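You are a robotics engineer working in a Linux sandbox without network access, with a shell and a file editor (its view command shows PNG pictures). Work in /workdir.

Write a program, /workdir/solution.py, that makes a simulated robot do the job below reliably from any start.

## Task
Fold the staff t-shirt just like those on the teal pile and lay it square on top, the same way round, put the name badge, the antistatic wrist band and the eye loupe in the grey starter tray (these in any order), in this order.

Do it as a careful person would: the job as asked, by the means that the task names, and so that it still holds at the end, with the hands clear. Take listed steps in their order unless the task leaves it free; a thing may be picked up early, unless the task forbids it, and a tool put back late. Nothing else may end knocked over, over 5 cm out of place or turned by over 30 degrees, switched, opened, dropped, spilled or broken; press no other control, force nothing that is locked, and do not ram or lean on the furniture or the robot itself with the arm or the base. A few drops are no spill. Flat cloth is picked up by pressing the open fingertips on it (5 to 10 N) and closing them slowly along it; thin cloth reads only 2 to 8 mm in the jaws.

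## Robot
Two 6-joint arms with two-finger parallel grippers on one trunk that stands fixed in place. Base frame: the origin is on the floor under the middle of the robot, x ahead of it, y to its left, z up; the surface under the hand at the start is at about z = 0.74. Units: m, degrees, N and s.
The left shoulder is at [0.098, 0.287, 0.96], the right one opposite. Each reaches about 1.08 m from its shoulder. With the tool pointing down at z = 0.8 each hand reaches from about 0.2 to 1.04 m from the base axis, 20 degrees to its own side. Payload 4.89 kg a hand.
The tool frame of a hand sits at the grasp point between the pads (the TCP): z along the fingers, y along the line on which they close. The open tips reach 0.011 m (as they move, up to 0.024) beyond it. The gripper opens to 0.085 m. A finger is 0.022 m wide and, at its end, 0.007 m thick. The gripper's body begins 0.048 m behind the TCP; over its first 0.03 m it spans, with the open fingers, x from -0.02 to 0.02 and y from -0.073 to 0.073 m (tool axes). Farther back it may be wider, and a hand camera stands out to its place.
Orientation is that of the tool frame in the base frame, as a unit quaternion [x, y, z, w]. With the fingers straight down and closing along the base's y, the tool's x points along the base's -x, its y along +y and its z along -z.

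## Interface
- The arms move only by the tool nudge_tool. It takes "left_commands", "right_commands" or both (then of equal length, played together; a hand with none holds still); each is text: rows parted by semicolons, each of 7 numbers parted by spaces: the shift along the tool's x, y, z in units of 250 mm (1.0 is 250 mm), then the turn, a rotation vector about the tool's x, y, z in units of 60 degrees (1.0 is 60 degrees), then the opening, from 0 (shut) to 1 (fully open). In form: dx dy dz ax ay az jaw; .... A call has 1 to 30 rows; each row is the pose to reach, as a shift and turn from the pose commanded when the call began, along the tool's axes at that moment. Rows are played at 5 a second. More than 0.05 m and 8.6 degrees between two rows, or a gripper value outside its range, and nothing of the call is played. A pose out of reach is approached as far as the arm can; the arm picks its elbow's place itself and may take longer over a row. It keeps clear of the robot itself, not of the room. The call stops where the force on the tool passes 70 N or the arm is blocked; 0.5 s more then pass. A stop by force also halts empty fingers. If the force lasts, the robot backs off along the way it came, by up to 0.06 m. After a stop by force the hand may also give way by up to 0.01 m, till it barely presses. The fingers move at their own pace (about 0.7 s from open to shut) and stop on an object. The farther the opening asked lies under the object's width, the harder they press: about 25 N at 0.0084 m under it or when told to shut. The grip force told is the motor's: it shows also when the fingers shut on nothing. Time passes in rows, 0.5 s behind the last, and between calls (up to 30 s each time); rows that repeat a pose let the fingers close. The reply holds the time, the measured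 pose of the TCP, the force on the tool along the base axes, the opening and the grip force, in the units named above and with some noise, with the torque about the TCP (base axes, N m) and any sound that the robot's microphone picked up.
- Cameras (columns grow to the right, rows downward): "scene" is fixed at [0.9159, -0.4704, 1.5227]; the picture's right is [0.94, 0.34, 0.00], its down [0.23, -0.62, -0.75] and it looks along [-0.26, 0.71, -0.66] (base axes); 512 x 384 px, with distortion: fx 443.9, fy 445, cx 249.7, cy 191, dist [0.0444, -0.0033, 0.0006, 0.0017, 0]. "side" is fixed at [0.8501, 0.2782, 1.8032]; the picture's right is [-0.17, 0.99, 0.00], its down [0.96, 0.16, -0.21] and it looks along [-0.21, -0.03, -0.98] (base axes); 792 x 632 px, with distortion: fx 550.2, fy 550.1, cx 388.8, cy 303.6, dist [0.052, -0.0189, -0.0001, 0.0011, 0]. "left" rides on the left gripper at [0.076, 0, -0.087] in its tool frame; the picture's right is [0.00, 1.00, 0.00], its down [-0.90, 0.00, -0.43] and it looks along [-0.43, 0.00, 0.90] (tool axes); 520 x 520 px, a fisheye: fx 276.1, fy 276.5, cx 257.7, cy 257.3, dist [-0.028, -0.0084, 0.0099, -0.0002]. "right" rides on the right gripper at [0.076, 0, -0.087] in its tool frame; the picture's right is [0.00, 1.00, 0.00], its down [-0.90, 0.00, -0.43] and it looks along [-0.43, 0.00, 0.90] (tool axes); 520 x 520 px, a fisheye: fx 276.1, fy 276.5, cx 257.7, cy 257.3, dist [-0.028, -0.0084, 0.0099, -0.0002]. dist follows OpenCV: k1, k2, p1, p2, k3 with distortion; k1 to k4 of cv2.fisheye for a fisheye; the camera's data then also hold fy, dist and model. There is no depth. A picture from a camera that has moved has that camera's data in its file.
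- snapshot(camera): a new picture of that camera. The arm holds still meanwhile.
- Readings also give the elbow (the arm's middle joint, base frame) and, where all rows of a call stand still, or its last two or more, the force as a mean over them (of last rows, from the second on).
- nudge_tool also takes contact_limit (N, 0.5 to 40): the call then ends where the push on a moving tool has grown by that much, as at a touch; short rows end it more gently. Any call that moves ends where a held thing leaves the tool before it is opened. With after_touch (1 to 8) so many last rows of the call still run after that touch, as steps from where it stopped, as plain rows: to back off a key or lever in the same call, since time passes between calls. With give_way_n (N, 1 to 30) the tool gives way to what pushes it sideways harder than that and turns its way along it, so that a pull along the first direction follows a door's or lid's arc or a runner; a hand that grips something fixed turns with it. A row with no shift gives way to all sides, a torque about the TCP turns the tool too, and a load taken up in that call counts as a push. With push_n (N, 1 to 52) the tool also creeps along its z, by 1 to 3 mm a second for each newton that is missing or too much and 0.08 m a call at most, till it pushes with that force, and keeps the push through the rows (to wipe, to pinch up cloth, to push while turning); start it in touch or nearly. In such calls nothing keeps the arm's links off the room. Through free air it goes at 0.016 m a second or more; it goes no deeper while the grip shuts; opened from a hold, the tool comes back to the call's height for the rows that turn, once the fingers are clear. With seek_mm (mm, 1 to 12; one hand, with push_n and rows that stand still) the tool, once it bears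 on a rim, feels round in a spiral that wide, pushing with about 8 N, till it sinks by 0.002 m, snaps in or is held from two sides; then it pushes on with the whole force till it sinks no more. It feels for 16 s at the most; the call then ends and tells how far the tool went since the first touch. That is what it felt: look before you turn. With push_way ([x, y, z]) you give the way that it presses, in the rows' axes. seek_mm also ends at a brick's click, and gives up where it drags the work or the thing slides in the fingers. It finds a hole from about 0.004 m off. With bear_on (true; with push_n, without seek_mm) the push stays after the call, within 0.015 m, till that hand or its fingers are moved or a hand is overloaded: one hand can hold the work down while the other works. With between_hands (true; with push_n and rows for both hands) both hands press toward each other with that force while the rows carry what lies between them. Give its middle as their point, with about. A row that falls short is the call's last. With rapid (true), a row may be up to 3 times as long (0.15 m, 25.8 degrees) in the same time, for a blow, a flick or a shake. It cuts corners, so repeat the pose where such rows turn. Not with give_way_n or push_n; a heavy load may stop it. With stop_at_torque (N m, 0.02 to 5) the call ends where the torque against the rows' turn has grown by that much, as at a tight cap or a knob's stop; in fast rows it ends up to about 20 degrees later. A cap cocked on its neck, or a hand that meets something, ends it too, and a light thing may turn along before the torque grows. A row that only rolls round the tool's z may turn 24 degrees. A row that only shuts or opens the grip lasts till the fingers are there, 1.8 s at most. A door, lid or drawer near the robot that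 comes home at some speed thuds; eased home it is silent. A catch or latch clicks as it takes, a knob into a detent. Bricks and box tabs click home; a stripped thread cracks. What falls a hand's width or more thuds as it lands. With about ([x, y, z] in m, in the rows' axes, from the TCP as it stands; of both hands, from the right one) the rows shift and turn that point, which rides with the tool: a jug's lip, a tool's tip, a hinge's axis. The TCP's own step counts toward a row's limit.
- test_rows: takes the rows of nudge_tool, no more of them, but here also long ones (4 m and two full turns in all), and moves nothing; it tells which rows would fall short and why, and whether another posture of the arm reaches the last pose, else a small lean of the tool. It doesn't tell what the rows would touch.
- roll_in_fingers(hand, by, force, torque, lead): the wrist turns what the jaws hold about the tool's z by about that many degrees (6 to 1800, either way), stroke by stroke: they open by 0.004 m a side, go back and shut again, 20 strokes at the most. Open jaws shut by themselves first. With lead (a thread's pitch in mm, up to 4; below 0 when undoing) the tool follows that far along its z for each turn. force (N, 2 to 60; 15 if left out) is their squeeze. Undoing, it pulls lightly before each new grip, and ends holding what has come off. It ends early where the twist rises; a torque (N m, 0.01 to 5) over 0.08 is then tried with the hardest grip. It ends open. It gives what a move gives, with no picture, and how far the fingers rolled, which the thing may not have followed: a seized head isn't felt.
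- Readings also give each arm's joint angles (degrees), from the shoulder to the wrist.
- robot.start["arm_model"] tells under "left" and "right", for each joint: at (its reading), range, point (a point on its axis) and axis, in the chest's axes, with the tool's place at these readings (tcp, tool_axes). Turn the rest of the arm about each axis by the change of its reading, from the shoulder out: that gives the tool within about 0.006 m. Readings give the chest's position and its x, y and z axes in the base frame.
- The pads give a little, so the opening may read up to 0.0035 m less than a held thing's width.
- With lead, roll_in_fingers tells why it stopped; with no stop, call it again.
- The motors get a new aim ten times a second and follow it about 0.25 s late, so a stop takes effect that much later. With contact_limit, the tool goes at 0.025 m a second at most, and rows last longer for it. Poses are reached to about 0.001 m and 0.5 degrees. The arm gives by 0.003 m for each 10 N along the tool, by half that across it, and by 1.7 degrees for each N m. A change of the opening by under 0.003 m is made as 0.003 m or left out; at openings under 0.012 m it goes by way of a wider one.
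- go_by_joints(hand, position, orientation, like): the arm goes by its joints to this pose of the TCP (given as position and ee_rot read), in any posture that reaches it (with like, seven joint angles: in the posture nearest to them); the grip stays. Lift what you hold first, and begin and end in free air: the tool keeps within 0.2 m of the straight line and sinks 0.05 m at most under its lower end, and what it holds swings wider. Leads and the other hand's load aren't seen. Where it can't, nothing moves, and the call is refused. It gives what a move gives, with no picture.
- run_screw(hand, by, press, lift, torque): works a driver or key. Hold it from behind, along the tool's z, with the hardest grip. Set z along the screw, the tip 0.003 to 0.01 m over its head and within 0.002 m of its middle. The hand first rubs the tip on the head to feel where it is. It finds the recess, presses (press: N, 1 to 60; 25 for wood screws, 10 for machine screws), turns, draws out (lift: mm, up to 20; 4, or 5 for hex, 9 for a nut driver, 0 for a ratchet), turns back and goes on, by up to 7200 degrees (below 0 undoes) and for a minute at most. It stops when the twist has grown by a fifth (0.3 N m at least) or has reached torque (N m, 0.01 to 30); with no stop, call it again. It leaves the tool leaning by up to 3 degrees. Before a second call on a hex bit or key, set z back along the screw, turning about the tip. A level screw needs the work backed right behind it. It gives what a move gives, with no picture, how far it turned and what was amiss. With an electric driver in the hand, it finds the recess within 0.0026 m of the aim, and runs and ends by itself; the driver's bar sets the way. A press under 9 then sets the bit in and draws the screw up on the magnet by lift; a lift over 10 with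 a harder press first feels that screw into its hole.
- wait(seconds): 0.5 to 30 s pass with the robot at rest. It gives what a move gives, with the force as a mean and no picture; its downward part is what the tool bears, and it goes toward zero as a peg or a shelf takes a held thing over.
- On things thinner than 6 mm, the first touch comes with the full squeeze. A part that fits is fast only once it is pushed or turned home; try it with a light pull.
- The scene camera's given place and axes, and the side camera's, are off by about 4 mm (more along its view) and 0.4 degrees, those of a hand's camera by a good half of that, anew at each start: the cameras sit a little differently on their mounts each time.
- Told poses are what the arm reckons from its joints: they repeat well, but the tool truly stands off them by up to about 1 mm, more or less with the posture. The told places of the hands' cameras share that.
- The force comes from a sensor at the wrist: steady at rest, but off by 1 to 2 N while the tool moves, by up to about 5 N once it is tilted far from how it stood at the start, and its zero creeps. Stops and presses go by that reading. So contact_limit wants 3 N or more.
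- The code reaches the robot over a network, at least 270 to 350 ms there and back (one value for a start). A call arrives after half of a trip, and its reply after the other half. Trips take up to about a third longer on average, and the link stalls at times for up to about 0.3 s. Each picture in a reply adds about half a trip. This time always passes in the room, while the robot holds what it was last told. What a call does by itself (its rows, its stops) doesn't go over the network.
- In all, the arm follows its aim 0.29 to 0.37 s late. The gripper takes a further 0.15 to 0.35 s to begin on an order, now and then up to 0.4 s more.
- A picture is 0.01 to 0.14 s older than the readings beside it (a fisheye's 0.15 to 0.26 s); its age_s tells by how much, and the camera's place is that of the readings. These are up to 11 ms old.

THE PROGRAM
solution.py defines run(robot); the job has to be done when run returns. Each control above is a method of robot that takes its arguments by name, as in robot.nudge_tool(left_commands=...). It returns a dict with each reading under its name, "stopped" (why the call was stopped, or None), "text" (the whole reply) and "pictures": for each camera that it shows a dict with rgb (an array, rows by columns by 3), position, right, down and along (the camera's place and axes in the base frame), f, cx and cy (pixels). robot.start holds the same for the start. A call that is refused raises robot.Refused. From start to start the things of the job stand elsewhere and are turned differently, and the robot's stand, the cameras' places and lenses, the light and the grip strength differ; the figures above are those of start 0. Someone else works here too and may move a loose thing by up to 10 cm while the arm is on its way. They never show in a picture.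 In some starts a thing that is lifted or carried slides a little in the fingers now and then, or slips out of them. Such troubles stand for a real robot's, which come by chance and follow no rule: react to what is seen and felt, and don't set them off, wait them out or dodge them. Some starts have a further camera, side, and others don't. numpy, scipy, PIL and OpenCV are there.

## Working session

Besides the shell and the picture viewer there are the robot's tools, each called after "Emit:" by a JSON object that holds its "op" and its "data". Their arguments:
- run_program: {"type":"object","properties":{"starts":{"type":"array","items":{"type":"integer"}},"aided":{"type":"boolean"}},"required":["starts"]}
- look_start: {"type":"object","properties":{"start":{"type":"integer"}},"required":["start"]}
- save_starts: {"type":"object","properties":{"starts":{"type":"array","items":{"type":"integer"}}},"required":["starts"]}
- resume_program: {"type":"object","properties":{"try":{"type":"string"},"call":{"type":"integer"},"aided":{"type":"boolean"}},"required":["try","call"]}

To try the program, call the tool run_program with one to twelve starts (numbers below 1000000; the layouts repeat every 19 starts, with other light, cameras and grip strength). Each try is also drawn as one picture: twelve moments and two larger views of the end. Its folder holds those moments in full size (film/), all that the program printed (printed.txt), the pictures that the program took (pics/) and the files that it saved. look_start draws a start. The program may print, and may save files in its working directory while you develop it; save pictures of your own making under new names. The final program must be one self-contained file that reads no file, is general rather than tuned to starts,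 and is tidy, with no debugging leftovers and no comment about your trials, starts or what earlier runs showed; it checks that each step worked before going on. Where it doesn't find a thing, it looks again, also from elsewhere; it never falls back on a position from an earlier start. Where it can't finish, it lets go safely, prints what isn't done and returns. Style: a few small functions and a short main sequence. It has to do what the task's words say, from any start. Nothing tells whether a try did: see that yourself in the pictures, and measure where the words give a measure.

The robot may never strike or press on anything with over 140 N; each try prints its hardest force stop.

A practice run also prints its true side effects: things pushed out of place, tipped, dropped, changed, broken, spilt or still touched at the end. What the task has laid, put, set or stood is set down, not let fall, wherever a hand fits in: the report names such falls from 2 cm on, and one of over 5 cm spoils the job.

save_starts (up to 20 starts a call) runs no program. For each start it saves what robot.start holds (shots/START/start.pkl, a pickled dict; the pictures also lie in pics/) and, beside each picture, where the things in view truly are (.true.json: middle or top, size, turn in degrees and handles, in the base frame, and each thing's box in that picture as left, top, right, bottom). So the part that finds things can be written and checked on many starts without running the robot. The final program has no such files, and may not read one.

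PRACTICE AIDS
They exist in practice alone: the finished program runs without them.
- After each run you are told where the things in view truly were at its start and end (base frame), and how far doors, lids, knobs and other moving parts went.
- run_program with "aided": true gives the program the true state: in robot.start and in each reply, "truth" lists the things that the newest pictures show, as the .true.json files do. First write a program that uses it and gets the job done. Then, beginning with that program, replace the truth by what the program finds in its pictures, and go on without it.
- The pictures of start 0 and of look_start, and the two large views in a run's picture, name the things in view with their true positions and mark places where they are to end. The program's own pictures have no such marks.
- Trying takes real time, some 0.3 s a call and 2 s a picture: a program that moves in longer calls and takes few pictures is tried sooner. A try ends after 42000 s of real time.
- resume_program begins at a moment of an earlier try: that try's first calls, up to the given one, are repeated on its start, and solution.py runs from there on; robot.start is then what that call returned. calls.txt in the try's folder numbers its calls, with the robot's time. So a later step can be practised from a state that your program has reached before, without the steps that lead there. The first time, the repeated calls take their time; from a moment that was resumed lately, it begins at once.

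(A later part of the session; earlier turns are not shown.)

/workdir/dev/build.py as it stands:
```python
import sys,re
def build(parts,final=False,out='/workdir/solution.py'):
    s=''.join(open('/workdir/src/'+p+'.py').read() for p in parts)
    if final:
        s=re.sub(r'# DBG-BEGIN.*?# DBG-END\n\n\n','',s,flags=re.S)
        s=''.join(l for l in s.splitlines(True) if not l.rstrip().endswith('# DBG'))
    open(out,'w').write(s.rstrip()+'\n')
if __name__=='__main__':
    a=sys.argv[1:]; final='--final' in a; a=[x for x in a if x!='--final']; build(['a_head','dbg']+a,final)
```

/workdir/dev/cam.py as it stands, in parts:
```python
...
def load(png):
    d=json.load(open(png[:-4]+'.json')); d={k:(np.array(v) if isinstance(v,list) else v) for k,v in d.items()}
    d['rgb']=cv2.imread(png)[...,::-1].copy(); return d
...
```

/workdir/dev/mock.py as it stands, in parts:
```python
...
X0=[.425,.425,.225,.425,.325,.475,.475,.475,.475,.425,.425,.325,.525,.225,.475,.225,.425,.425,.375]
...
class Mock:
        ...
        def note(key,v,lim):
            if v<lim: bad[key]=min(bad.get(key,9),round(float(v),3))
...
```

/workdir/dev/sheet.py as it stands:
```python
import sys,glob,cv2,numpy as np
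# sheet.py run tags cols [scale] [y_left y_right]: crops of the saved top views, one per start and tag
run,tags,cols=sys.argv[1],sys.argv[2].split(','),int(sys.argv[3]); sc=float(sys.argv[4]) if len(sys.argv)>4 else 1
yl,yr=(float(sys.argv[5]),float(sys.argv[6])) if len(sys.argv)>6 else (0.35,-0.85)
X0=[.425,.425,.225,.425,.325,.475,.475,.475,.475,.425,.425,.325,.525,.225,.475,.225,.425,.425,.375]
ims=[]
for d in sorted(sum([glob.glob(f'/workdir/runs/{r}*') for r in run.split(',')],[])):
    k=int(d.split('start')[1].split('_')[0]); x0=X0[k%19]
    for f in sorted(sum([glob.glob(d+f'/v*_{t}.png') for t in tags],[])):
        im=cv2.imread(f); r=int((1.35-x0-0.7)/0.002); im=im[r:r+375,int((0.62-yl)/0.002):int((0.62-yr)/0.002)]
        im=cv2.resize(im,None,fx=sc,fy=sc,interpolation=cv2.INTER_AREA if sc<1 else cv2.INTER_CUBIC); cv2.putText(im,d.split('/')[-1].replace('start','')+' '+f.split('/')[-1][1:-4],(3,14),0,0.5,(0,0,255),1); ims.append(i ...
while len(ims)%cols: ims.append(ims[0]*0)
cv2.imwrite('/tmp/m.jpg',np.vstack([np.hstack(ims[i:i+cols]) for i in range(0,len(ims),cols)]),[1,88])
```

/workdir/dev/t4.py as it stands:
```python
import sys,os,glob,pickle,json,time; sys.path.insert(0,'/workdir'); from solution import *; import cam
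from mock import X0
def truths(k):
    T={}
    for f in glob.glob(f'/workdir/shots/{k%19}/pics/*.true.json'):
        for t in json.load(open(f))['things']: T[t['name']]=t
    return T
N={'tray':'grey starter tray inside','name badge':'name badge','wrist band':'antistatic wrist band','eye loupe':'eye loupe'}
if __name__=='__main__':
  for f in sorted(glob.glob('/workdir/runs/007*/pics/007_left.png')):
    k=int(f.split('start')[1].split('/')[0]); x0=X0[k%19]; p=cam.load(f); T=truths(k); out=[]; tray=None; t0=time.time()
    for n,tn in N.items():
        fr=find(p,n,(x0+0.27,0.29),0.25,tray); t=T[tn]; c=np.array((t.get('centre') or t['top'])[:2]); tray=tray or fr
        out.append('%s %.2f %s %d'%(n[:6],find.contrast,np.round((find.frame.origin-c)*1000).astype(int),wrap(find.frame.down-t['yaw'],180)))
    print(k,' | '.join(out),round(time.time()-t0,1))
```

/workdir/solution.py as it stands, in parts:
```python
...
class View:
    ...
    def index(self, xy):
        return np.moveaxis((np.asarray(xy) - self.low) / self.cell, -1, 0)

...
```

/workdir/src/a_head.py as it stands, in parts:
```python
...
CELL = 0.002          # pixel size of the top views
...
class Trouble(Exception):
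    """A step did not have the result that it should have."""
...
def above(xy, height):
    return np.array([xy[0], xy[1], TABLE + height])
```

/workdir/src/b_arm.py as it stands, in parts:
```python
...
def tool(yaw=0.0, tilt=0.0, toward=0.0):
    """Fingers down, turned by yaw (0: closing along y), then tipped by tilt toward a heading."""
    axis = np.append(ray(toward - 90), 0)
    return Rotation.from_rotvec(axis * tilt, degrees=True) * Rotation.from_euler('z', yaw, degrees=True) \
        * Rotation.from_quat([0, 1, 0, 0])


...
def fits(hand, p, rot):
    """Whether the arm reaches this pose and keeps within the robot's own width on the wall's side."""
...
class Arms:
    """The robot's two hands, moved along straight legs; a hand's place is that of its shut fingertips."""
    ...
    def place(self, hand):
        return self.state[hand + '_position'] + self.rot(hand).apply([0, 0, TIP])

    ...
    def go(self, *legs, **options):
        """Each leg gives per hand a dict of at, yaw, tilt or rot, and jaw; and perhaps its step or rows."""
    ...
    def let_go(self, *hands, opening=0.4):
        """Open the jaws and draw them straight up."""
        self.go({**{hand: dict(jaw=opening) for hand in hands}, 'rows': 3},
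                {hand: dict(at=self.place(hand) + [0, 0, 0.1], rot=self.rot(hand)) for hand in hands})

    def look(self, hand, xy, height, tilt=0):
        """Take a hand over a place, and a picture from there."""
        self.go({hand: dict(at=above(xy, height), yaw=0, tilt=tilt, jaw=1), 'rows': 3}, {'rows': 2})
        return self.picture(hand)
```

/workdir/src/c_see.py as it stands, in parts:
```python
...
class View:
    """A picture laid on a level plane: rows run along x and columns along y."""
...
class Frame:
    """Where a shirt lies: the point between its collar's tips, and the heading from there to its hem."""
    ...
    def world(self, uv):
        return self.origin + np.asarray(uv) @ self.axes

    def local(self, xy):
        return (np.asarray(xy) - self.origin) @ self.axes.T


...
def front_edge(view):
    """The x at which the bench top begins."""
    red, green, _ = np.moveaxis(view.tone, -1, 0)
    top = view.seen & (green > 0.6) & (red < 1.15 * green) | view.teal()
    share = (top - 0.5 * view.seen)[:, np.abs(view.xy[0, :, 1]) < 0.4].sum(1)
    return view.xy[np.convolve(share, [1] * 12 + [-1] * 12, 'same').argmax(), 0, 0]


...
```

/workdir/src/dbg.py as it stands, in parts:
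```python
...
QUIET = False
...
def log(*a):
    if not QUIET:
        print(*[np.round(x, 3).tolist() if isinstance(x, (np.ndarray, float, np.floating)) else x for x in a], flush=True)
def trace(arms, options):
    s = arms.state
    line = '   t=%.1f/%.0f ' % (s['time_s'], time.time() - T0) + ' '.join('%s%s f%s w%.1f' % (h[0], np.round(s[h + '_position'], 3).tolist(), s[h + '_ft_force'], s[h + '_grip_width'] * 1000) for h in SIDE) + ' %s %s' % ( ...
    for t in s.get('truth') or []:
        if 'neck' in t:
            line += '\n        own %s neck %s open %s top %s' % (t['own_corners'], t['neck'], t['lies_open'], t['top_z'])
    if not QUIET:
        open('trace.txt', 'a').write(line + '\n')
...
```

```bash
cd /workdir; cat > src/e_things.py <<'E'
# ---------------------------------------------------------------- the small things

class Thing(NamedTuple):
    width: float      # between the jaws
    height: float
    mark: tuple       # size of the part by which it is recognised
    contrast: float   # how much that part stands out at least
    slot: tuple = ()  # its place in the tray


TRAY = Thing(0.13, 0.03, (0.138, 0.198), 0.45)
THINGS = {'name badge': Thing(0.024, 0.016, (0.024, 0.07), 0.45, (-0.029, -0.048)),
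          'wrist band': Thing(0.056, 0.019, (0.056, 0.056), 0.3, (0.014, 0.012)),
          'eye loupe': Thing(0.037, 0.034, (0.024, 0.024), 0.5, (-0.016, 0.065))}
CARRY = 0.04          # how high above its place in the tray a small thing is carried


def likeness(view, name, in_tray):
    """How much each spot looks like this thing's mark."""
    red, green, blue = np.moveaxis(view.tone, -1, 0)
    grey = np.clip((blue / red - 1.02) / 0.08, 0, 1) * (green < 1.12 * red) * (green > 0.25)
    if name == 'wrist band':
        return np.clip((blue / green - 1.2) / 0.5, 0, 1)
    if name == 'eye loupe':
        return np.clip((blue / red - 1.17) / 0.08, 0, 1) * np.clip(green / 0.15 - 2, 0, 1) * (blue > green)
    if name == 'name badge' and in_tray:
        return 1.6 * np.log(ndimage.grey_closing(green, 7))
    if name == 'name badge':
        return grey * np.minimum(green / np.percentile(green, 70), 1.3)
    return grey


def stencil(name, angle, cell):
    """Weights that compare a thing's mark, turned by an angle, with what lies around it."""
    size = np.array(THINGS.get(name, TRAY).mark)
    half = int((np.hypot(*size) / 2 + 0.012) / cell)
    grid = np.stack(np.mgrid[-half:half + 1, -half:half + 1], -1) * cell
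    out = (np.abs(Frame((0, 0), angle).local(grid)) - size / 2).max(-1)
    if size[0] == size[1]:
        out = np.linalg.norm(grid, axis=-1) - size[0] / 2
    if name == 'wrist band':
        out = np.maximum(out, -0.006 - out)
    inside, around = out <= 0, (out > 0) & (out < 0.01)
    return inside / inside.sum() - around / around.sum()


def find(picture, name, centre, reach, tray=None, in_tray=False):
    """The Frame of a thing within reach of a place, outside a tray or in it; None if it is not there."""
    thing, cell = THINGS.get(name, TRAY), 0.001 if name in THINGS else CELL
    view = View(picture, thing.height, np.subtract(centre, reach + 0.11), np.add(centre, reach + 0.11), cell)
    score = likeness(view, name, in_tray).astype(np.float32) * view.seen
    allowed = (np.abs(view.xy - centre) < reach).all(-1)
    if tray:
        out = (np.abs(tray.local(view.xy)) - np.array(TRAY.mark) / 2).max(-1)
        allowed &= out < -0.01 if in_tray else out > 0.008
    trials = []
    for angle in range(0, 180, 2) if thing.mark[0] < thing.mark[1] else [90]:
        contrast = cv2.GaussianBlur(cv2.filter2D(score, -1, stencil(name, angle, cell)), (0, 0), 1) * allowed
        trials.append((contrast.max(), angle, *view.xy.reshape(-1, 2)[contrast.argmax()]))
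    contrast, angle, *middle = max(trials)
    find.contrast, find.frame = contrast, Frame(middle, angle)  # DBG
    note(name, in_tray, contrast, np.array(middle), angle)  # DBG
    return Frame(middle, angle) if contrast > thing.contrast else None


def survey_things(arms, front):
    """The tray, and each thing that is not in it with its Frame, or None if it is not seen from anywhere."""
    for x, y, height in (0.27, 0.26, 0.3), (0.16, 0.2, 0.24), (0.36, 0.2, 0.24):
        picture = arms.look('left', (front + x, y), height)
        tray, outside = find(picture, 'tray', (front + 0.3, 0.29), 0.24), dict.fromkeys(THINGS)
        for name in THINGS if tray else ():
            outside[name] = find(picture, name, (front + 0.25, 0.29), 0.25, tray)
            if not outside[name] and find(picture, name, tray.origin, 0.11, tray, in_tray=True):
                del outside[name]
        if not outside or any(outside.values()):
            break
    return tray, outside


def holding(thing, xy, floor, yaw, tilt, lean):
    """The pose of a hand that has a thing between its pads, with the fingertips just clear of the floor."""
    rot = tool(yaw, tilt, yaw) * Rotation.from_euler('x', lean, degrees=True)
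    across, closing, along = rot.as_matrix().T
    low = 0.002 + 0.011 * abs(across[2]) + (thing.width / 2 + 0.012) * abs(closing[2])
    return above(xy, floor + thing.height / 2) + along * (low - thing.height / 2) / along[2], rot


def plan_carry(name, lying, tray, turn):
    """The least leaning pair of poses in which the left hand can take a thing and set it in the tray."""
    thing = THINGS[name]
    yaws = [lying.down - 180, lying.down] if thing.mark[0] < thing.mark[1] else [turn - 90]
    choices = [(abs(tilt) + 3 * abs(lean) + abs(yaw + 90) / 10, yaw, tilt, lean)
               for yaw in yaws for tilt in range(-54, 1, 3) for lean in range(-21, 22, 3)]
    for _, yaw, tilt, lean in sorted(choices):
        take = holding(thing, lying.origin, 0, yaw, tilt, lean)
        put = holding(thing, tray.world(thing.slot), 0.004, tray.down - 180, tilt, lean)
        if all(fits('left', p + [0, 0, lift], rot) for p, rot in (take, put) for lift in (0, 0.1)):
            return take, put
    raise Trouble(f'the {name} is out of reach')


def approach(arms, name, lying, tray, turn):
    """Hover over a thing until it is seen to lie where the hand is about to take it; returns the two poses."""
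    for _ in range(3):
        (p, rot), _ = plan_carry(name, lying, tray, turn)
        arms.go({'left': dict(at=p - rot.apply([0, 0, 0.02]) + [0, 0, 0.1], rot=rot, jaw=1)}, {'rows': 2})
        was, lying = lying, find(arms.picture('left'), name, lying.origin, 0.12, tray)
        if not lying:
            break
        if np.linalg.norm(lying.origin - was.origin) < 0.02:
            return plan_carry(name, lying, tray, turn)
    raise Trouble(f'the {name} is no longer where it was')


def set_down(arms, p, rot):
    """Carry the held thing over a pose and lower it until it touches; returns how far above the pose that was."""
    arms.go({'left': dict(at=[*arms.place('left')[:2], p[2] + CARRY], rot=arms.rot('left')), 'step': 0.02},
            {'left': dict(at=p + [0, 0, CARRY], rot=rot), 'step': 0.025}, {'rows': 2})
    arms.go({'left': dict(at=p - [0, 0, 0.004], rot=rot), 'step': 0.004}, contact_limit=3.5)
    return arms.place('left')[2] - p[2]


def put_in_tray(arms, name, lying, tray, turn):
    width = THINGS[name].width
    take, put = approach(arms, name, lying, tray, turn)
    arms.go({'left': dict(at=take[0] + [0, 0, 0.04], rot=take[1], jaw=min(1, (width + 0.026) / 0.085)), 'rows': 4})
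    if arms.go({'left': dict(at=take[0], rot=take[1]), 'step': 0.005}, contact_limit=6):
        raise Trouble(f'something is in the way of the fingers at the {name}')
    arms.go({'left': dict(jaw=(width - 0.012) / 0.085), 'rows': 4})
    if abs(arms.width('left') - width) > 0.008:
        raise Trouble(f'the {name} is not in the jaws')
    if set_down(arms, *put) > 0.02:
        set_down(arms, *take)
        raise Trouble(f'something is in the way of the {name} in the tray')
    arms.let_go('left', opening=(width + 0.012) / 0.085)


def fill_tray(arms, front):
    """Put the small things in the tray; returns the names of those that are not seen in it in the end."""
    tries = dict.fromkeys(THINGS, 0)
    while True:
        tray, outside = survey_things(arms, front)
        name = min((name for name in outside if outside[name] and tries[name] < 4), key=tries.get, default=None)
        if not name:
            return list(outside)
        try:
            put_in_tray(arms, name, outside[name], tray, (0, 0, 30, -30)[tries[name]])
        except Trouble as trouble:
            print(f'{name}: {trouble}')
            arms.let_go('left', opening=min(1, max(arms.width('left'), THINGS[name].width) / 0.085 + 0.15))
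        tries[name] += 1
E
python3 - <<'E'
s=open('/workdir/src/dbg.py').read()
s=s.replace("def trace(arms, options):","""def note(*a):
    if not QUIET:
        open('trace.txt', 'a').write('# ' + ' '.join(str(np.round(np.asarray(x, float), 3).tolist() if isinstance(x, (np.ndarray, float, np.floating)) else x) for x in a) + '\\n')
def trace(arms, options):""")
open('/workdir/src/dbg.py','w').write(s)
E
cat > src/x5.py <<'E'


def run(robot):
    arms = Arms(robot)
    try:
        front = front_edge(View(arms.look('right', (0.55, -0.18), 0.5, 12), 0))
        arms.look('right', (front + 0.2, -0.3), 0.3)
        print(fill_tray(arms, front))
    except Exception as e:
        import traceback
        print('FAILED', repr(e)[:200], [f.lineno for f in traceback.extract_tb(e.__traceback__)])
E
python3 dev/build.py b_arm c_see e_things x5; cd dev; python3 t4.py; rm -f trace.txt
```

```text
0 tray 0.84 [-3  2] 0 | name b 0.80 [-2  0] 0 | wrist  0.54 [2 0] 12 | eye lo 0.90 [-3  0] 76 2.7
12 tray 0.80 [-3 -1] 1 | name b 0.79 [ 1 -2] 0 | wrist  0.51 [-2  0] -5 | eye lo 0.88 [ 1 -2] 1 2.6
15 tray 0.87 [-3  0] -1 | name b 0.71 [ 3 -2] -1 | wrist  0.54 [ 4 -1] 3 | eye lo 0.89 [ 0 -3] 13 2.6
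18 tray 0.88 [ 0 -5] 0 | name b 0.70 [ 4 -5] -1 | wrist  0.52 [ 5 -3] -8 | eye lo 0.88 [ 4 -6] -25 2.6
2 tray 0.83 [-9 -6] 0 | name b 0.43 [-4 -4] -1 | wrist  0.58 [-7 -2] 35 | eye lo 0.86 [-5 -5] -19 2.6
5 tray 0.82 [-5  2] 1 | name b 0.81 [-4  2] -1 | wrist  0.54 [-4  1] -59 | eye lo 0.90 [-5  2] -6 2.6
```

Emit:
{"op": "run_program", "data": {"starts": [0,62,191,193,196,197,198,200,201,205,206,207]}}

```text
start 0: the program ran to its end; ended at 118 s after 44 calls; force stops 0; side effects: none; picture: runs/013_start0/film.png
truly, at the start (base frame, m): teal staff t-shirt middle [0.64, -0.113, 0.784], its own corners (two of the hem, then the upper outer ends) [[0.545, -0.114, 0.744], [0.652, -0.095, 0.742], [0.55, -0.235, 0.752], [0.575, -0.048, 0.741]], the middle of its top edge [0.748, -0.153, 0.744], 12% lying open; name badge middle [0.488, 0.315, 0.748], turned 110.0 degrees; grey starter tray inside top [0.738, 0.256, 0.744], turned -106.0 degrees; antistatic wrist band middle [0.578, 0.315, 0.749], turned -102.0 degrees; eye loupe middle [0.587, 0.391, 0.757], turned -166.0 degrees
truly, at the end (base frame, m): teal staff t-shirt middle [0.64, -0.113, 0.784], its own corners (two of the hem, then the upper outer ends) [[0.545, -0.114, 0.744], [0.652, -0.095, 0.742], [0.55, -0.235, 0.752], [0.575, -0.048, 0.741]], the middle of its top edge [0.748, -0.153, 0.744], 12% lying open; name badge middle [0.693, 0.218, 0.752], turned 74.0 degrees; grey starter tray inside top [0.738, 0.256, 0.744], turned -106.0 degrees; antistatic wrist band middle [0.75, 0.263, 0.753], turned -117.0 degrees; eye loupe middle [0.736, 0.322, 0.761], turned 173.0 degrees; grey starter tray middle [0.738, 0.256, 0.755], turned -106.0 degrees; folded teal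 t-shirt middle [0.655, -0.634, 0.769], turned -89.0 degrees
eye loupe: the eye loupe is not in the jaws
[]

start 62: the program ran to its end; ended at 116 s after 44 calls; force stops 0; side effects: none; picture: runs/013_start62/film.png
truly, at the start (base frame, m): teal staff t-shirt middle [0.759, -0.101, 0.784], its own corners (two of the hem, then the upper outer ends) [[0.665, -0.112, 0.744], [0.769, -0.081, 0.742], [0.683, -0.232, 0.752], [0.688, -0.043, 0.741]], the middle of its top edge [0.871, -0.13, 0.744], 12% lying open; name badge middle [0.566, 0.398, 0.748], turned 125.0 degrees; grey starter tray inside top [0.788, 0.408, 0.744], turned -99.0 degrees; antistatic wrist band middle [0.612, 0.289, 0.749], turned 149.0 degrees; eye loupe middle [0.638, 0.405, 0.757], turned -84.0 degrees
truly, at the end (base frame, m): teal staff t-shirt middle [0.759, -0.101, 0.784], its own corners (two of the hem, then the upper outer ends) [[0.665, -0.112, 0.744], [0.769, -0.081, 0.742], [0.683, -0.232, 0.752], [0.688, -0.043, 0.741]], the middle of its top edge [0.871, -0.13, 0.744], 12% lying open; name badge middle [0.751, 0.36, 0.752], turned 82.0 degrees; grey starter tray inside top [0.788, 0.408, 0.744], turned -99.0 degrees; antistatic wrist band middle [0.804, 0.416, 0.753], turned 143.0 degrees; eye loupe middle [0.78, 0.472, 0.761], turned -91.0 degrees; grey starter tray middle [0.788, 0.408, 0.755], turned -99.0 degrees; folded teal t-shirt middle [0.705, -0.634, 0.769], turned -89.0 degrees
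wrist band: the wrist band is not in the jaws
[]

start 191: the program ran to its end; ended at 94 s after 36 calls; force stops 0; side effects: none; picture: runs/013_start191/film.png
truly, at the start (base frame, m): teal staff t-shirt middle [0.677, -0.188, 0.784], its own corners (two of the hem, then the upper outer ends) [[0.583, -0.177, 0.745], [0.691, -0.172, 0.742], [0.571, -0.298, 0.752], [0.622, -0.115, 0.741]], the middle of its top edge [0.778, -0.243, 0.744], 12% lying open; name badge middle [0.503, 0.354, 0.748], turned -145.0 degrees; grey starter tray inside top [0.739, 0.326, 0.744], turned -82.0 degrees; antistatic wrist band middle [0.589, 0.281, 0.749], turned 7.0 degrees; eye loupe middle [0.608, 0.432, 0.757], turned -14.0 degrees
truly, at the end (base frame, m): teal staff t-shirt middle [0.677, -0.188, 0.784], its own corners (two of the hem, then the upper outer ends) [[0.583, -0.177, 0.745], [0.691, -0.172, 0.742], [0.571, -0.298, 0.752], [0.622, -0.115, 0.741]], the middle of its top edge [0.778, -0.243, 0.744], 12% lying open; name badge middle [0.715, 0.268, 0.752], turned -82.0 degrees; grey starter tray inside top [0.739, 0.326, 0.744], turned -82.0 degrees; antistatic wrist band middle [0.75, 0.328, 0.753], turned 23.0 degrees; eye loupe middle [0.71, 0.382, 0.761], turned -5.0 degrees; grey starter tray middle [0.739, 0.326, 0.755], turned -82.0 degrees; folded teal t-shirt middle [0.645, -0.619, 0.769], turned -89.0 degrees
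[]

start 193: the program ran to its end; ended at 93 s after 36 calls; force stops 0; side effects: none; picture: runs/013_start193/film.png
truly, at the start (base frame, m): teal staff t-shirt middle [0.625, -0.138, 0.784], its own corners (two of the hem, then the upper outer ends) [[0.531, -0.125, 0.744], [0.64, -0.122, 0.742], [0.518, -0.246, 0.752], [0.572, -0.064, 0.741]], the middle of its top edge [0.726, -0.195, 0.744], 12% lying open; name badge middle [0.496, 0.344, 0.748], turned 163.0 degrees; grey starter tray inside top [0.727, 0.387, 0.744], turned -95.0 degrees; antistatic wrist band middle [0.585, 0.312, 0.749], turned -86.0 degrees; eye loupe middle [0.575, 0.43, 0.757], turned -67.0 degrees
truly, at the end (base frame, m): teal staff t-shirt middle [0.625, -0.138, 0.784], its own corners (two of the hem, then the upper outer ends) [[0.531, -0.125, 0.744], [0.64, -0.122, 0.742], [0.518, -0.246, 0.752], [0.572, -0.064, 0.741]], the middle of its top edge [0.726, -0.195, 0.744], 12% lying open; name badge middle [0.697, 0.339, 0.752], turned 86.0 degrees; grey starter tray inside top [0.727, 0.387, 0.744], turned -95.0 degrees; antistatic wrist band middle [0.743, 0.394, 0.753], turned -95.0 degrees; eye loupe middle [0.716, 0.451, 0.761], turned -71.0 degrees; grey starter tray middle [0.727, 0.387, 0.755], turned -95.0 degrees; folded teal t-shirt middle [0.655, -0.634, 0.769], turned -89.0 degrees
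[]

start 196: the program ran to its end; ended at 96 s after 36 calls; force stops 0; side effects: none; picture: runs/013_start196/film.png
truly, at the start (base frame, m): teal staff t-shirt middle [0.678, -0.077, 0.784], its own corners (two of the hem, then the upper outer ends) [[0.584, -0.083, 0.745], [0.69, -0.058, 0.742], [0.594, -0.204, 0.752], [0.611, -0.015, 0.741]], the middle of its top edge [0.788, -0.113, 0.744], 12% lying open; name badge middle [0.532, 0.339, 0.748], turned 136.0 degrees; grey starter tray inside top [0.797, 0.287, 0.744], turned -78.0 degrees; antistatic wrist band middle [0.624, 0.299, 0.749], turned -102.0 degrees; eye loupe middle [0.61, 0.421, 0.757], turned -120.0 degrees
truly, at the end (base frame, m): teal staff t-shirt middle [0.678, -0.077, 0.784], its own corners (two of the hem, then the upper outer ends) [[0.584, -0.083, 0.745], [0.69, -0.058, 0.742], [0.594, -0.204, 0.752], [0.611, -0.015, 0.741]], the middle of its top edge [0.788, -0.113, 0.744], 12% lying open; name badge middle [0.776, 0.234, 0.752], turned 102.0 degrees; grey starter tray inside top [0.797, 0.287, 0.744], turned -78.0 degrees; antistatic wrist band middle [0.805, 0.301, 0.753], turned -89.0 degrees; eye loupe middle [0.765, 0.348, 0.761], turned -108.0 degrees; grey starter tray middle [0.797, 0.287, 0.755], turned -78.0 degrees; folded teal t-shirt middle [0.705, -0.634, 0.769], turned -89.0 degrees
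[]

start 197: the program ran to its end; ended at 114 s after 44 calls; force stops 0; side effects: none; picture: runs/013_start197/film.png
truly, at the start (base frame, m): teal staff t-shirt middle [0.732, -0.124, 0.784], its own corners (two of the hem, then the upper outer ends) [[0.637, -0.124, 0.744], [0.744, -0.106, 0.742], [0.641, -0.246, 0.752], [0.668, -0.059, 0.741]], the middle of its top edge [0.84, -0.165, 0.744], 12% lying open; name badge middle [0.534, 0.363, 0.748], turned -72.0 degrees; grey starter tray inside top [0.777, 0.305, 0.744], turned -96.0 degrees; antistatic wrist band middle [0.616, 0.274, 0.749], turned -109.0 degrees; eye loupe middle [0.617, 0.39, 0.757], turned -88.0 degrees
truly, at the end (base frame, m): teal staff t-shirt middle [0.732, -0.124, 0.784], its own corners (two of the hem, then the upper outer ends) [[0.637, -0.124, 0.744], [0.744, -0.106, 0.742], [0.641, -0.246, 0.752], [0.668, -0.059, 0.741]], the middle of its top edge [0.84, -0.165, 0.744], 12% lying open; name badge middle [0.74, 0.257, 0.752], turned -96.0 degrees; grey starter tray inside top [0.777, 0.305, 0.744], turned -96.0 degrees; antistatic wrist band middle [0.787, 0.313, 0.753], turned -115.0 degrees; eye loupe middle [0.765, 0.368, 0.761], turned -94.0 degrees; grey starter tray middle [0.777, 0.305, 0.755], turned -96.0 degrees; folded teal t-shirt middle [0.705, -0.634, 0.769], turned -89.0 degrees
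eye loupe: the eye loupe is not in the jaws
[]

start 198: the program ran to its end; ended at 95 s after 36 calls; force stops 0; side effects: none; picture: runs/013_start198/film.png
truly, at the start (base frame, m): teal staff t-shirt middle [0.698, -0.095, 0.784], its own corners (two of the hem, then the upper outer ends) [[0.604, -0.087, 0.744], [0.712, -0.079, 0.742], [0.596, -0.207, 0.752], [0.641, -0.024, 0.741]], the middle of its top edge [0.801, -0.147, 0.744], 12% lying open; name badge middle [0.548, 0.323, 0.748], turned -63.0 degrees; grey starter tray inside top [0.786, 0.256, 0.744], turned -101.0 degrees; antistatic wrist band middle [0.639, 0.311, 0.749], turned -63.0 degrees; eye loupe middle [0.618, 0.411, 0.757], turned -71.0 degrees
truly, at the end (base frame, m): teal staff t-shirt middle [0.698, -0.095, 0.784], its own corners (two of the hem, then the upper outer ends) [[0.604, -0.087, 0.744], [0.712, -0.079, 0.742], [0.596, -0.207, 0.752], [0.641, -0.024, 0.741]], the middle of its top edge [0.801, -0.147, 0.744], 12% lying open; name badge middle [0.741, 0.213, 0.752], turned -102.0 degrees; grey starter tray inside top [0.786, 0.256, 0.744], turned -101.0 degrees; antistatic wrist band middle [0.792, 0.257, 0.753], turned -67.0 degrees; eye loupe middle [0.778, 0.321, 0.761], turned -83.0 degrees; grey starter tray middle [0.786, 0.256, 0.755], turned -101.0 degrees; folded teal t-shirt middle [0.705, -0.634, 0.769], turned -89.0 degrees
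[]

start 200: the program ran to its end; ended at 116 s after 44 calls; force stops 0; side effects: none; picture: runs/013_start200/film.png
truly, at the start (base frame, m): teal staff t-shirt middle [0.684, -0.15, 0.784], its own corners (two of the hem, then the upper outer ends) [[0.59, -0.141, 0.744], [0.698, -0.134, 0.742], [0.581, -0.262, 0.752], [0.628, -0.079, 0.741]], the middle of its top edge [0.787, -0.203, 0.744], 12% lying open; name badge middle [0.506, 0.316, 0.748], turned -113.0 degrees; grey starter tray inside top [0.744, 0.345, 0.744], turned -107.0 degrees; antistatic wrist band middle [0.59, 0.309, 0.749], turned -74.0 degrees; eye loupe middle [0.606, 0.417, 0.757], turned 171.0 degrees
truly, at the end (base frame, m): teal staff t-shirt middle [0.684, -0.15, 0.784], its own corners (two of the hem, then the upper outer ends) [[0.59, -0.141, 0.744], [0.698, -0.134, 0.742], [0.581, -0.262, 0.752], [0.628, -0.079, 0.741]], the middle of its top edge [0.787, -0.203, 0.744], 12% lying open; name badge middle [0.698, 0.303, 0.752], turned -106.0 degrees; grey starter tray inside top [0.744, 0.345, 0.744], turned -107.0 degrees; antistatic wrist band middle [0.756, 0.346, 0.753], turned -77.0 degrees; eye loupe middle [0.743, 0.409, 0.761], turned 155.0 degrees; grey starter tray middle [0.744, 0.345, 0.755], turned -107.0 degrees; folded teal t-shirt middle [0.645, -0.617, 0.769], turned -87.0 degrees
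wrist band: the wrist band is not in the jaws
[]

start 201: the program ran to its end; ended at 117 s after 44 calls; force stops 0; side effects: none; picture: runs/013_start201/film.png
truly, at the start (base frame, m): teal staff t-shirt middle [0.521, -0.081, 0.784], its own corners (two of the hem, then the upper outer ends) [[0.427, -0.079, 0.744], [0.534, -0.063, 0.742], [0.428, -0.2, 0.752], [0.459, -0.014, 0.741]], the middle of its top edge [0.628, -0.125, 0.744], 12% lying open; name badge middle [0.417, 0.381, 0.748], turned 149.0 degrees; grey starter tray inside top [0.637, 0.309, 0.744], turned -102.0 degrees; antistatic wrist band middle [0.492, 0.292, 0.749], turned -111.0 degrees; eye loupe middle [0.508, 0.44, 0.757], turned -168.0 degrees
truly, at the end (base frame, m): teal staff t-shirt middle [0.521, -0.081, 0.784], its own corners (two of the hem, then the upper outer ends) [[0.427, -0.079, 0.744], [0.534, -0.063, 0.742], [0.428, -0.2, 0.752], [0.459, -0.014, 0.741]], the middle of its top edge [0.628, -0.125, 0.744], 12% lying open; name badge middle [0.598, 0.265, 0.752], turned 78.0 degrees; grey starter tray inside top [0.637, 0.309, 0.744], turned -102.0 degrees; antistatic wrist band middle [0.653, 0.316, 0.753], turned -123.0 degrees; eye loupe middle [0.634, 0.374, 0.761], turned -179.0 degrees; grey starter tray middle [0.637, 0.309, 0.755], turned -102.0 degrees; folded teal t-shirt middle [0.555, -0.634, 0.769], turned -89.0 degrees
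name badge: the name badge is not in the jaws
[]

start 205: the program ran to its end; ended at 93 s after 36 calls; force stops 0; side effects: none; picture: runs/013_start205/film.png
truly, at the start (base frame, m): teal staff t-shirt middle [0.466, -0.092, 0.784], its own corners (two of the hem, then the upper outer ends) [[0.372, -0.086, 0.744], [0.48, -0.075, 0.742], [0.367, -0.207, 0.752], [0.407, -0.023, 0.741]], the middle of its top edge [0.571, -0.141, 0.744], 12% lying open; name badge middle [0.306, 0.328, 0.748], turned -43.0 degrees; grey starter tray inside top [0.552, 0.24, 0.744], turned -93.0 degrees; antistatic wrist band middle [0.401, 0.277, 0.749], turned -93.0 degrees; eye loupe middle [0.405, 0.361, 0.757], turned -103.0 degrees; grey starter tray middle [0.552, 0.24, 0.755], turned -93.0 degrees
truly, at the end (base frame, m): teal staff t-shirt middle [0.466, -0.092, 0.784], its own corners (two of the hem, then the upper outer ends) [[0.372, -0.086, 0.744], [0.48, -0.075, 0.742], [0.367, -0.207, 0.752], [0.407, -0.023, 0.741]], the middle of its top edge [0.571, -0.141, 0.744], 12% lying open; name badge middle [0.519, 0.191, 0.752], turned -92.0 degrees; grey starter tray inside top [0.552, 0.24, 0.744], turned -93.0 degrees; antistatic wrist band middle [0.565, 0.246, 0.753], turned -95.0 degrees; eye loupe middle [0.538, 0.302, 0.761], turned -107.0 degrees; grey starter tray middle [0.552, 0.24, 0.755], turned -93.0 degrees; folded teal t-shirt middle [0.45, -0.605, 0.769], turned -89.0 degrees; folded teal t-shirt middle [0.456, -0.612, 0.749], turned -91.0 degrees
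[]

start 206: the program ran to its end; ended at 115 s after 44 calls; force stops 0; side effects: none; picture: runs/013_start206/film.png
truly, at the start (base frame, m): teal staff t-shirt middle [0.695, -0.047, 0.784], its own corners (two of the hem, then the upper outer ends) [[0.6, -0.052, 0.744], [0.706, -0.029, 0.742], [0.61, -0.173, 0.752], [0.628, 0.015, 0.741]], the middle of its top edge [0.804, -0.083, 0.744], 12% lying open; name badge middle [0.483, 0.317, 0.748], turned -4.0 degrees; grey starter tray inside top [0.723, 0.35, 0.744], turned -84.0 degrees; antistatic wrist band middle [0.579, 0.31, 0.749], turned -173.0 degrees; eye loupe middle [0.588, 0.395, 0.757], turned 154.0 degrees
truly, at the end (base frame, m): teal staff t-shirt middle [0.695, -0.047, 0.784], its own corners (two of the hem, then the upper outer ends) [[0.6, -0.052, 0.744], [0.706, -0.029, 0.742], [0.61, -0.173, 0.752], [0.628, 0.015, 0.741]], the middle of its top edge [0.804, -0.083, 0.744], 12% lying open; name badge middle [0.697, 0.296, 0.752], turned -84.0 degrees; grey starter tray inside top [0.723, 0.35, 0.744], turned -84.0 degrees; antistatic wrist band middle [0.732, 0.362, 0.753], turned -163.0 degrees; eye loupe middle [0.697, 0.41, 0.761], turned 160.0 degrees; grey starter tray middle [0.723, 0.35, 0.755], turned -84.0 degrees; folded teal t-shirt middle [0.653, -0.627, 0.769], turned -86.0 degrees
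wrist band: the wrist band is not in the jaws
[]

start 207: the program ran to its end; ended at 96 s after 36 calls; force stops 0; side effects: none; picture: runs/013_start207/film.png
truly, at the start (base frame, m): teal staff t-shirt middle [0.682, -0.116, 0.784], its own corners (two of the hem, then the upper outer ends) [[0.589, -0.106, 0.744], [0.696, -0.1, 0.742], [0.578, -0.227, 0.752], [0.627, -0.044, 0.741]], the middle of its top edge [0.785, -0.17, 0.744], 12% lying open; name badge middle [0.497, 0.373, 0.748], turned -125.0 degrees; grey starter tray inside top [0.728, 0.304, 0.744], turned -70.0 degrees; antistatic wrist band middle [0.576, 0.325, 0.749], turned -95.0 degrees; eye loupe middle [0.556, 0.475, 0.757], turned 119.0 degrees
truly, at the end (base frame, m): teal staff t-shirt middle [0.682, -0.116, 0.784], its own corners (two of the hem, then the upper outer ends) [[0.589, -0.106, 0.744], [0.696, -0.1, 0.742], [0.578, -0.227, 0.752], [0.627, -0.044, 0.741]], the middle of its top edge [0.785, -0.17, 0.744], 12% lying open; name badge middle [0.717, 0.248, 0.752], turned -70.0 degrees; grey starter tray inside top [0.728, 0.304, 0.744], turned -70.0 degrees; antistatic wrist band middle [0.737, 0.32, 0.753], turned -72.0 degrees; eye loupe middle [0.691, 0.36, 0.761], turned 139.0 degrees; grey starter tray middle [0.728, 0.304, 0.755], turned -70.0 degrees; folded teal t-shirt middle [0.656, -0.564, 0.769], turned -86.0 degrees; folded teal t-shirt middle [0.661, -0.568, 0.749], turned -89.0 degrees
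[]
```

```bash
cd /workdir; for k in 0 62 201 206; do echo == $k; sed -E 's/ r\[.*w[0-9.]+ / /' runs/013_start$k/trace.txt | grep -v "^# tray" | cut -c1-100 > /tmp/t.txt; python3 - <<'E'
L=open('/tmp/t.txt').read().splitlines()
idx=[i for i,l in enumerate(L) if "'contact_limit': 6" in l]
for i in idx:
    if not any('3.5' in l and 'contact' in l for l in L[i+1:i+4]): print('\n'.join(L[i-3:i+9]))
E
done; cat runs/013_start*/trace.txt | grep '^#' | python3 -c "
import sys,re,collections
d=collections.defaultdict(list)
for l in sys.stdin:
    m=re.match(r'# (.*) (True|False) ([\d.-]+)',l); d[m[1],m[2]].append(float(m[3]))
for k,v in d.items():
    v=sorted(v); g=max(range(len(v)-1),key=lambda i:v[i+1]-v[i]); print(k,len(v),v[0],v[g],v[g+1],v[-1])"
```

```text
== 0
   t=74.4/104 l[0.584, 0.387, 0.886] f[0.0, 0.1, -0.2] w85.1  
# eye loupe False 0.909 [0.587, 0.393] 90
   t=76.8/107 l[0.587, 0.392, 0.806] f[-0.3, 0.4, 0.3] w63.2  
   t=79.4/109 l[0.588, 0.392, 0.768] f[-0.6, 0.2, 0.3] w63.2 {'contact_limit': 6} 
   t=81.8/111 l[0.588, 0.392, 0.768] f[-0.7, 0.3, 0.9] w25.3  
   t=84.5/113 l[0.587, 0.392, 0.867] f[-0.3, 0.6, -0.1] w49.9  
   t=88.4/116 l[0.698, 0.26, 1.064] f[-0.2, 0.0, -0.2] w85.1  
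# name badge False 0.394 [0.852, 0.04] 92
# name badge True 0.718 [0.69, 0.218] 74
# wrist band False 0.0 [0.747, 0.073] 90
# wrist band True 0.645 [0.749, 0.263] 90
# eye loupe False 0.91 [0.581, 0.333] 90
== 62
   t=45.0/66 l[0.608, 0.277, 0.887] f[0.0, 0.2, 0.5] w85.0  
# wrist band False 0.683 [0.609, 0.288] 90
   t=47.3/69 l[0.609, 0.284, 0.808] f[-0.2, 0.3, 0.4] w81.9  
   t=49.9/71 l[0.61, 0.284, 0.768] f[-0.1, -0.1, 0.1] w81.9 {'contact_limit': 6} 
   t=52.0/72 l[0.61, 0.284, 0.768] f[0.1, 0.2, 0.3] w44.1  
   t=54.8/75 l[0.609, 0.284, 0.868] f[-0.4, 0.1, -0.4] w69.0  
   t=58.5/78 l[0.748, 0.261, 1.064] f[0.2, 0.2, -0.7] w85.0  
# name badge False 0.179 [0.766, 0.515] 2
# name badge True 0.704 [0.75, 0.359] 82
# wrist band False 0.696 [0.556, 0.36] 90
# eye loupe False 0.905 [0.635, 0.403] 90
   t=65.8/88 l[0.635, 0.388, 0.886] f[-0.1, -0.3, 0.3] w85.0  
== 201
   t=15.9/23 l[0.419, 0.378, 0.886] f[-0.6, -0.1, 0.8] w85.2  
# name badge False 0.969 [0.417, 0.38] 148
   t=19.1/29 l[0.417, 0.38, 0.806] f[-0.7, 0.3, 0.9] w50.4  
   t=21.7/31 l[0.417, 0.381, 0.766] f[-0.1, -0.1, 0.6] w50.4 {'contact_limit': 6} 
   t=24.2/34 l[0.417, 0.381, 0.767] f[-0.3, -0.1, 0.5] w12.4  
   t=26.8/36 l[0.417, 0.381, 0.867] f[-1.1, -0.3, -0.3] w37.2  
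   t=29.7/39 l[0.601, 0.259, 1.063] f[-0.8, 0.0, 0.2] w85.2  
# name badge False 0.822 [0.489, 0.362] 150
# wrist band False 0.501 [0.495, 0.289] 90
# eye loupe False 0.9 [0.509, 0.437] 90
   t=37.0/52 l[0.494, 0.29, 0.886] f[-0.9, 0.2, 0.4] w85.2  
# wrist band False 0.723 [0.494, 0.292] 90
== 206
   t=44.9/63 l[0.581, 0.308, 0.885] f[0.0, -0.2, 0.1] w85.2  
# wrist band False 0.699 [0.581, 0.312] 90
   t=47.2/66 l[0.58, 0.312, 0.806] f[-0.1, -0.2, 0.6] w82.1  
   t=50.0/69 l[0.581, 0.312, 0.766] f[0.0, 0.1, 0.4] w82.1 {'contact_limit': 6} 
   t=52.4/70 l[0.581, 0.312, 0.766] f[-0.2, 0.2, 0.7] w43.9  
   t=55.2/72 l[0.58, 0.313, 0.866] f[0.1, -0.1, 0.2] w69.1  
   t=59.0/76 l[0.702, 0.26, 1.064] f[-0.3, 0.2, 0.0] w85.2  
# name badge False 0.132 [0.506, 0.355] 168
# name badge True 0.821 [0.694, 0.297] 96
# wrist band False 0.604 [0.511, 0.374] 90
# eye loupe False 0.908 [0.587, 0.396] 90
   t=66.7/93 l[0.587, 0.39, 0.888] f[-0.9, 0.2, 0.3] w85.2  
('tray', 'False') 54 0.668 0.683 0.714 0.89
('name badge', 'False') 67 0.078 0.427 0.594 1.045
('wrist band', 'False') 69 0.0 0.016 0.501 0.723
('eye loupe', 'False') 68 0.0 0.337 0.874 0.91
('name badge', 'True') 39 0.646 0.894 0.915 0.92
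('wrist band', 'True') 24 0.634 0.645 0.665 0.73
('eye loupe', 'True') 16 0.844 0.852 0.86 0.903
```

```bash
cd /workdir; python3 - <<'E'
s=open('src/e_things.py').read()
a=s.index("    grey = np.clip((blue / red - 1.02)"); b=s.index("def stencil")
s=s[:a]+'''    if name == 'wrist band':
        return np.clip((blue / green - 1.2) / 0.5, 0, 1)
    if name == 'eye loupe':
        return np.clip((blue / red - 1.17) / 0.08, 0, 1) * np.clip(green / 0.15 - 2, 0, 1) * (blue > green)
    if in_tray:
        return 1.6 * np.log(ndimage.grey_closing(green, 7))
    coolness = np.where((green < 1.12 * red) & (green > 0.3), blue / red, 1)
    if name == 'name badge':
        coolness /= cv2.medianBlur(np.clip(150 * coolness, 1, 255).astype(np.uint8), 71) / 150
    return np.clip((coolness - 1.02) / 0.08, 0, 1)


'''+s[b:]
s=s.replace("tries[name] < 4","tries[name] < 5").replace("(0, 0, 30, -30)","(0, 0, 40, -40, 75)")
open('src/e_things.py','w').write(s)
E
python3 dev/build.py b_arm c_see e_things x5; cd dev; cat > t6.py <<'E'
from t4 import *
import solution as S
S.QUIET=True
A=[];B=[]
for d in sorted(glob.glob('/workdir/runs/007*')+glob.glob('/workdir/runs/01[23]*')):
    k=int(d.split('start')[1]); x0=X0[k%19]; fs=sorted(glob.glob(d+'/pics/*_left.png'))[1:]
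    for f,L in ((fs[0],A),(fs[-1],B)):
        if L is B and '007' in d: continue
        p=cam.load(f); tray=find(p,'tray',(x0+0.3,0.29),0.24); ct=find.contrast
        find(p,'name badge',(x0+0.25,0.29),0.25,tray); L.append((round(float(find.contrast),2),k,round(float(ct),2),find.frame.origin.round(2).tolist()))
print(sorted(A)[:6]); print(sorted(B)[-6:]); print(min(a[2] for a in A+B))
E
python3 t6.py
```

```text
[(0.87, 5, 0.82, [0.56, 0.4]), (0.87, 205, 0.85, [0.31, 0.33]), (0.88, 0, 0.84, [0.49, 0.32]), (0.88, 0, 0.85, [0.49, 0.32]), (0.88, 15, 0.87, [0.31, 0.33]), (0.88, 62, 0.8, [0.56, 0.4])]
[(0.41, 208, 0.65, [0.67, 0.48]), (0.45, 0, 0.77, [0.43, 0.13]), (0.45, 206, 0.76, [0.43, 0.11]), (0.47, 205, 0.79, [0.23, 0.2]), (0.49, 193, 0.76, [0.43, 0.11]), (0.49, 201, 0.81, [0.33, 0.11])]
0.65
```

```bash
cd /workdir; python3 - <<'E'
s=open('src/e_things.py').read()
s=s.replace("(0.024, 0.07), 0.45,","(0.024, 0.07), 0.63,").replace("1.6 * np.log","2 * np.log").replace("(front + 0.25, 0.29), 0.25, tray","(front + 0.27, 0.29), 0.25, tray")
open('src/e_things.py','w').write(s)
E
python3 dev/sheet.py 009_start2 flat,double 2 1.3; cat runs/009_start2*/printed.txt | grep -E "span|double"
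```

```text
span 0.66 flat 89.333 0.005 crease [-0.122, -0.128] end [0.702, 0.695] shoulder [-0.105, 0.067]
span 0.656 flat 86.667 0.004 crease [-0.146, -0.152] end [0.699, 0.694] shoulder [-0.121, 0.067]
double [-0.152, -0.172] [0.349, 0.353]
span 0.657 flat 88.667 0.004 crease [-0.141, -0.147] end [0.703, 0.693] shoulder [-0.121, 0.073]
double [-0.137, -0.147] [0.326, 0.324]
```

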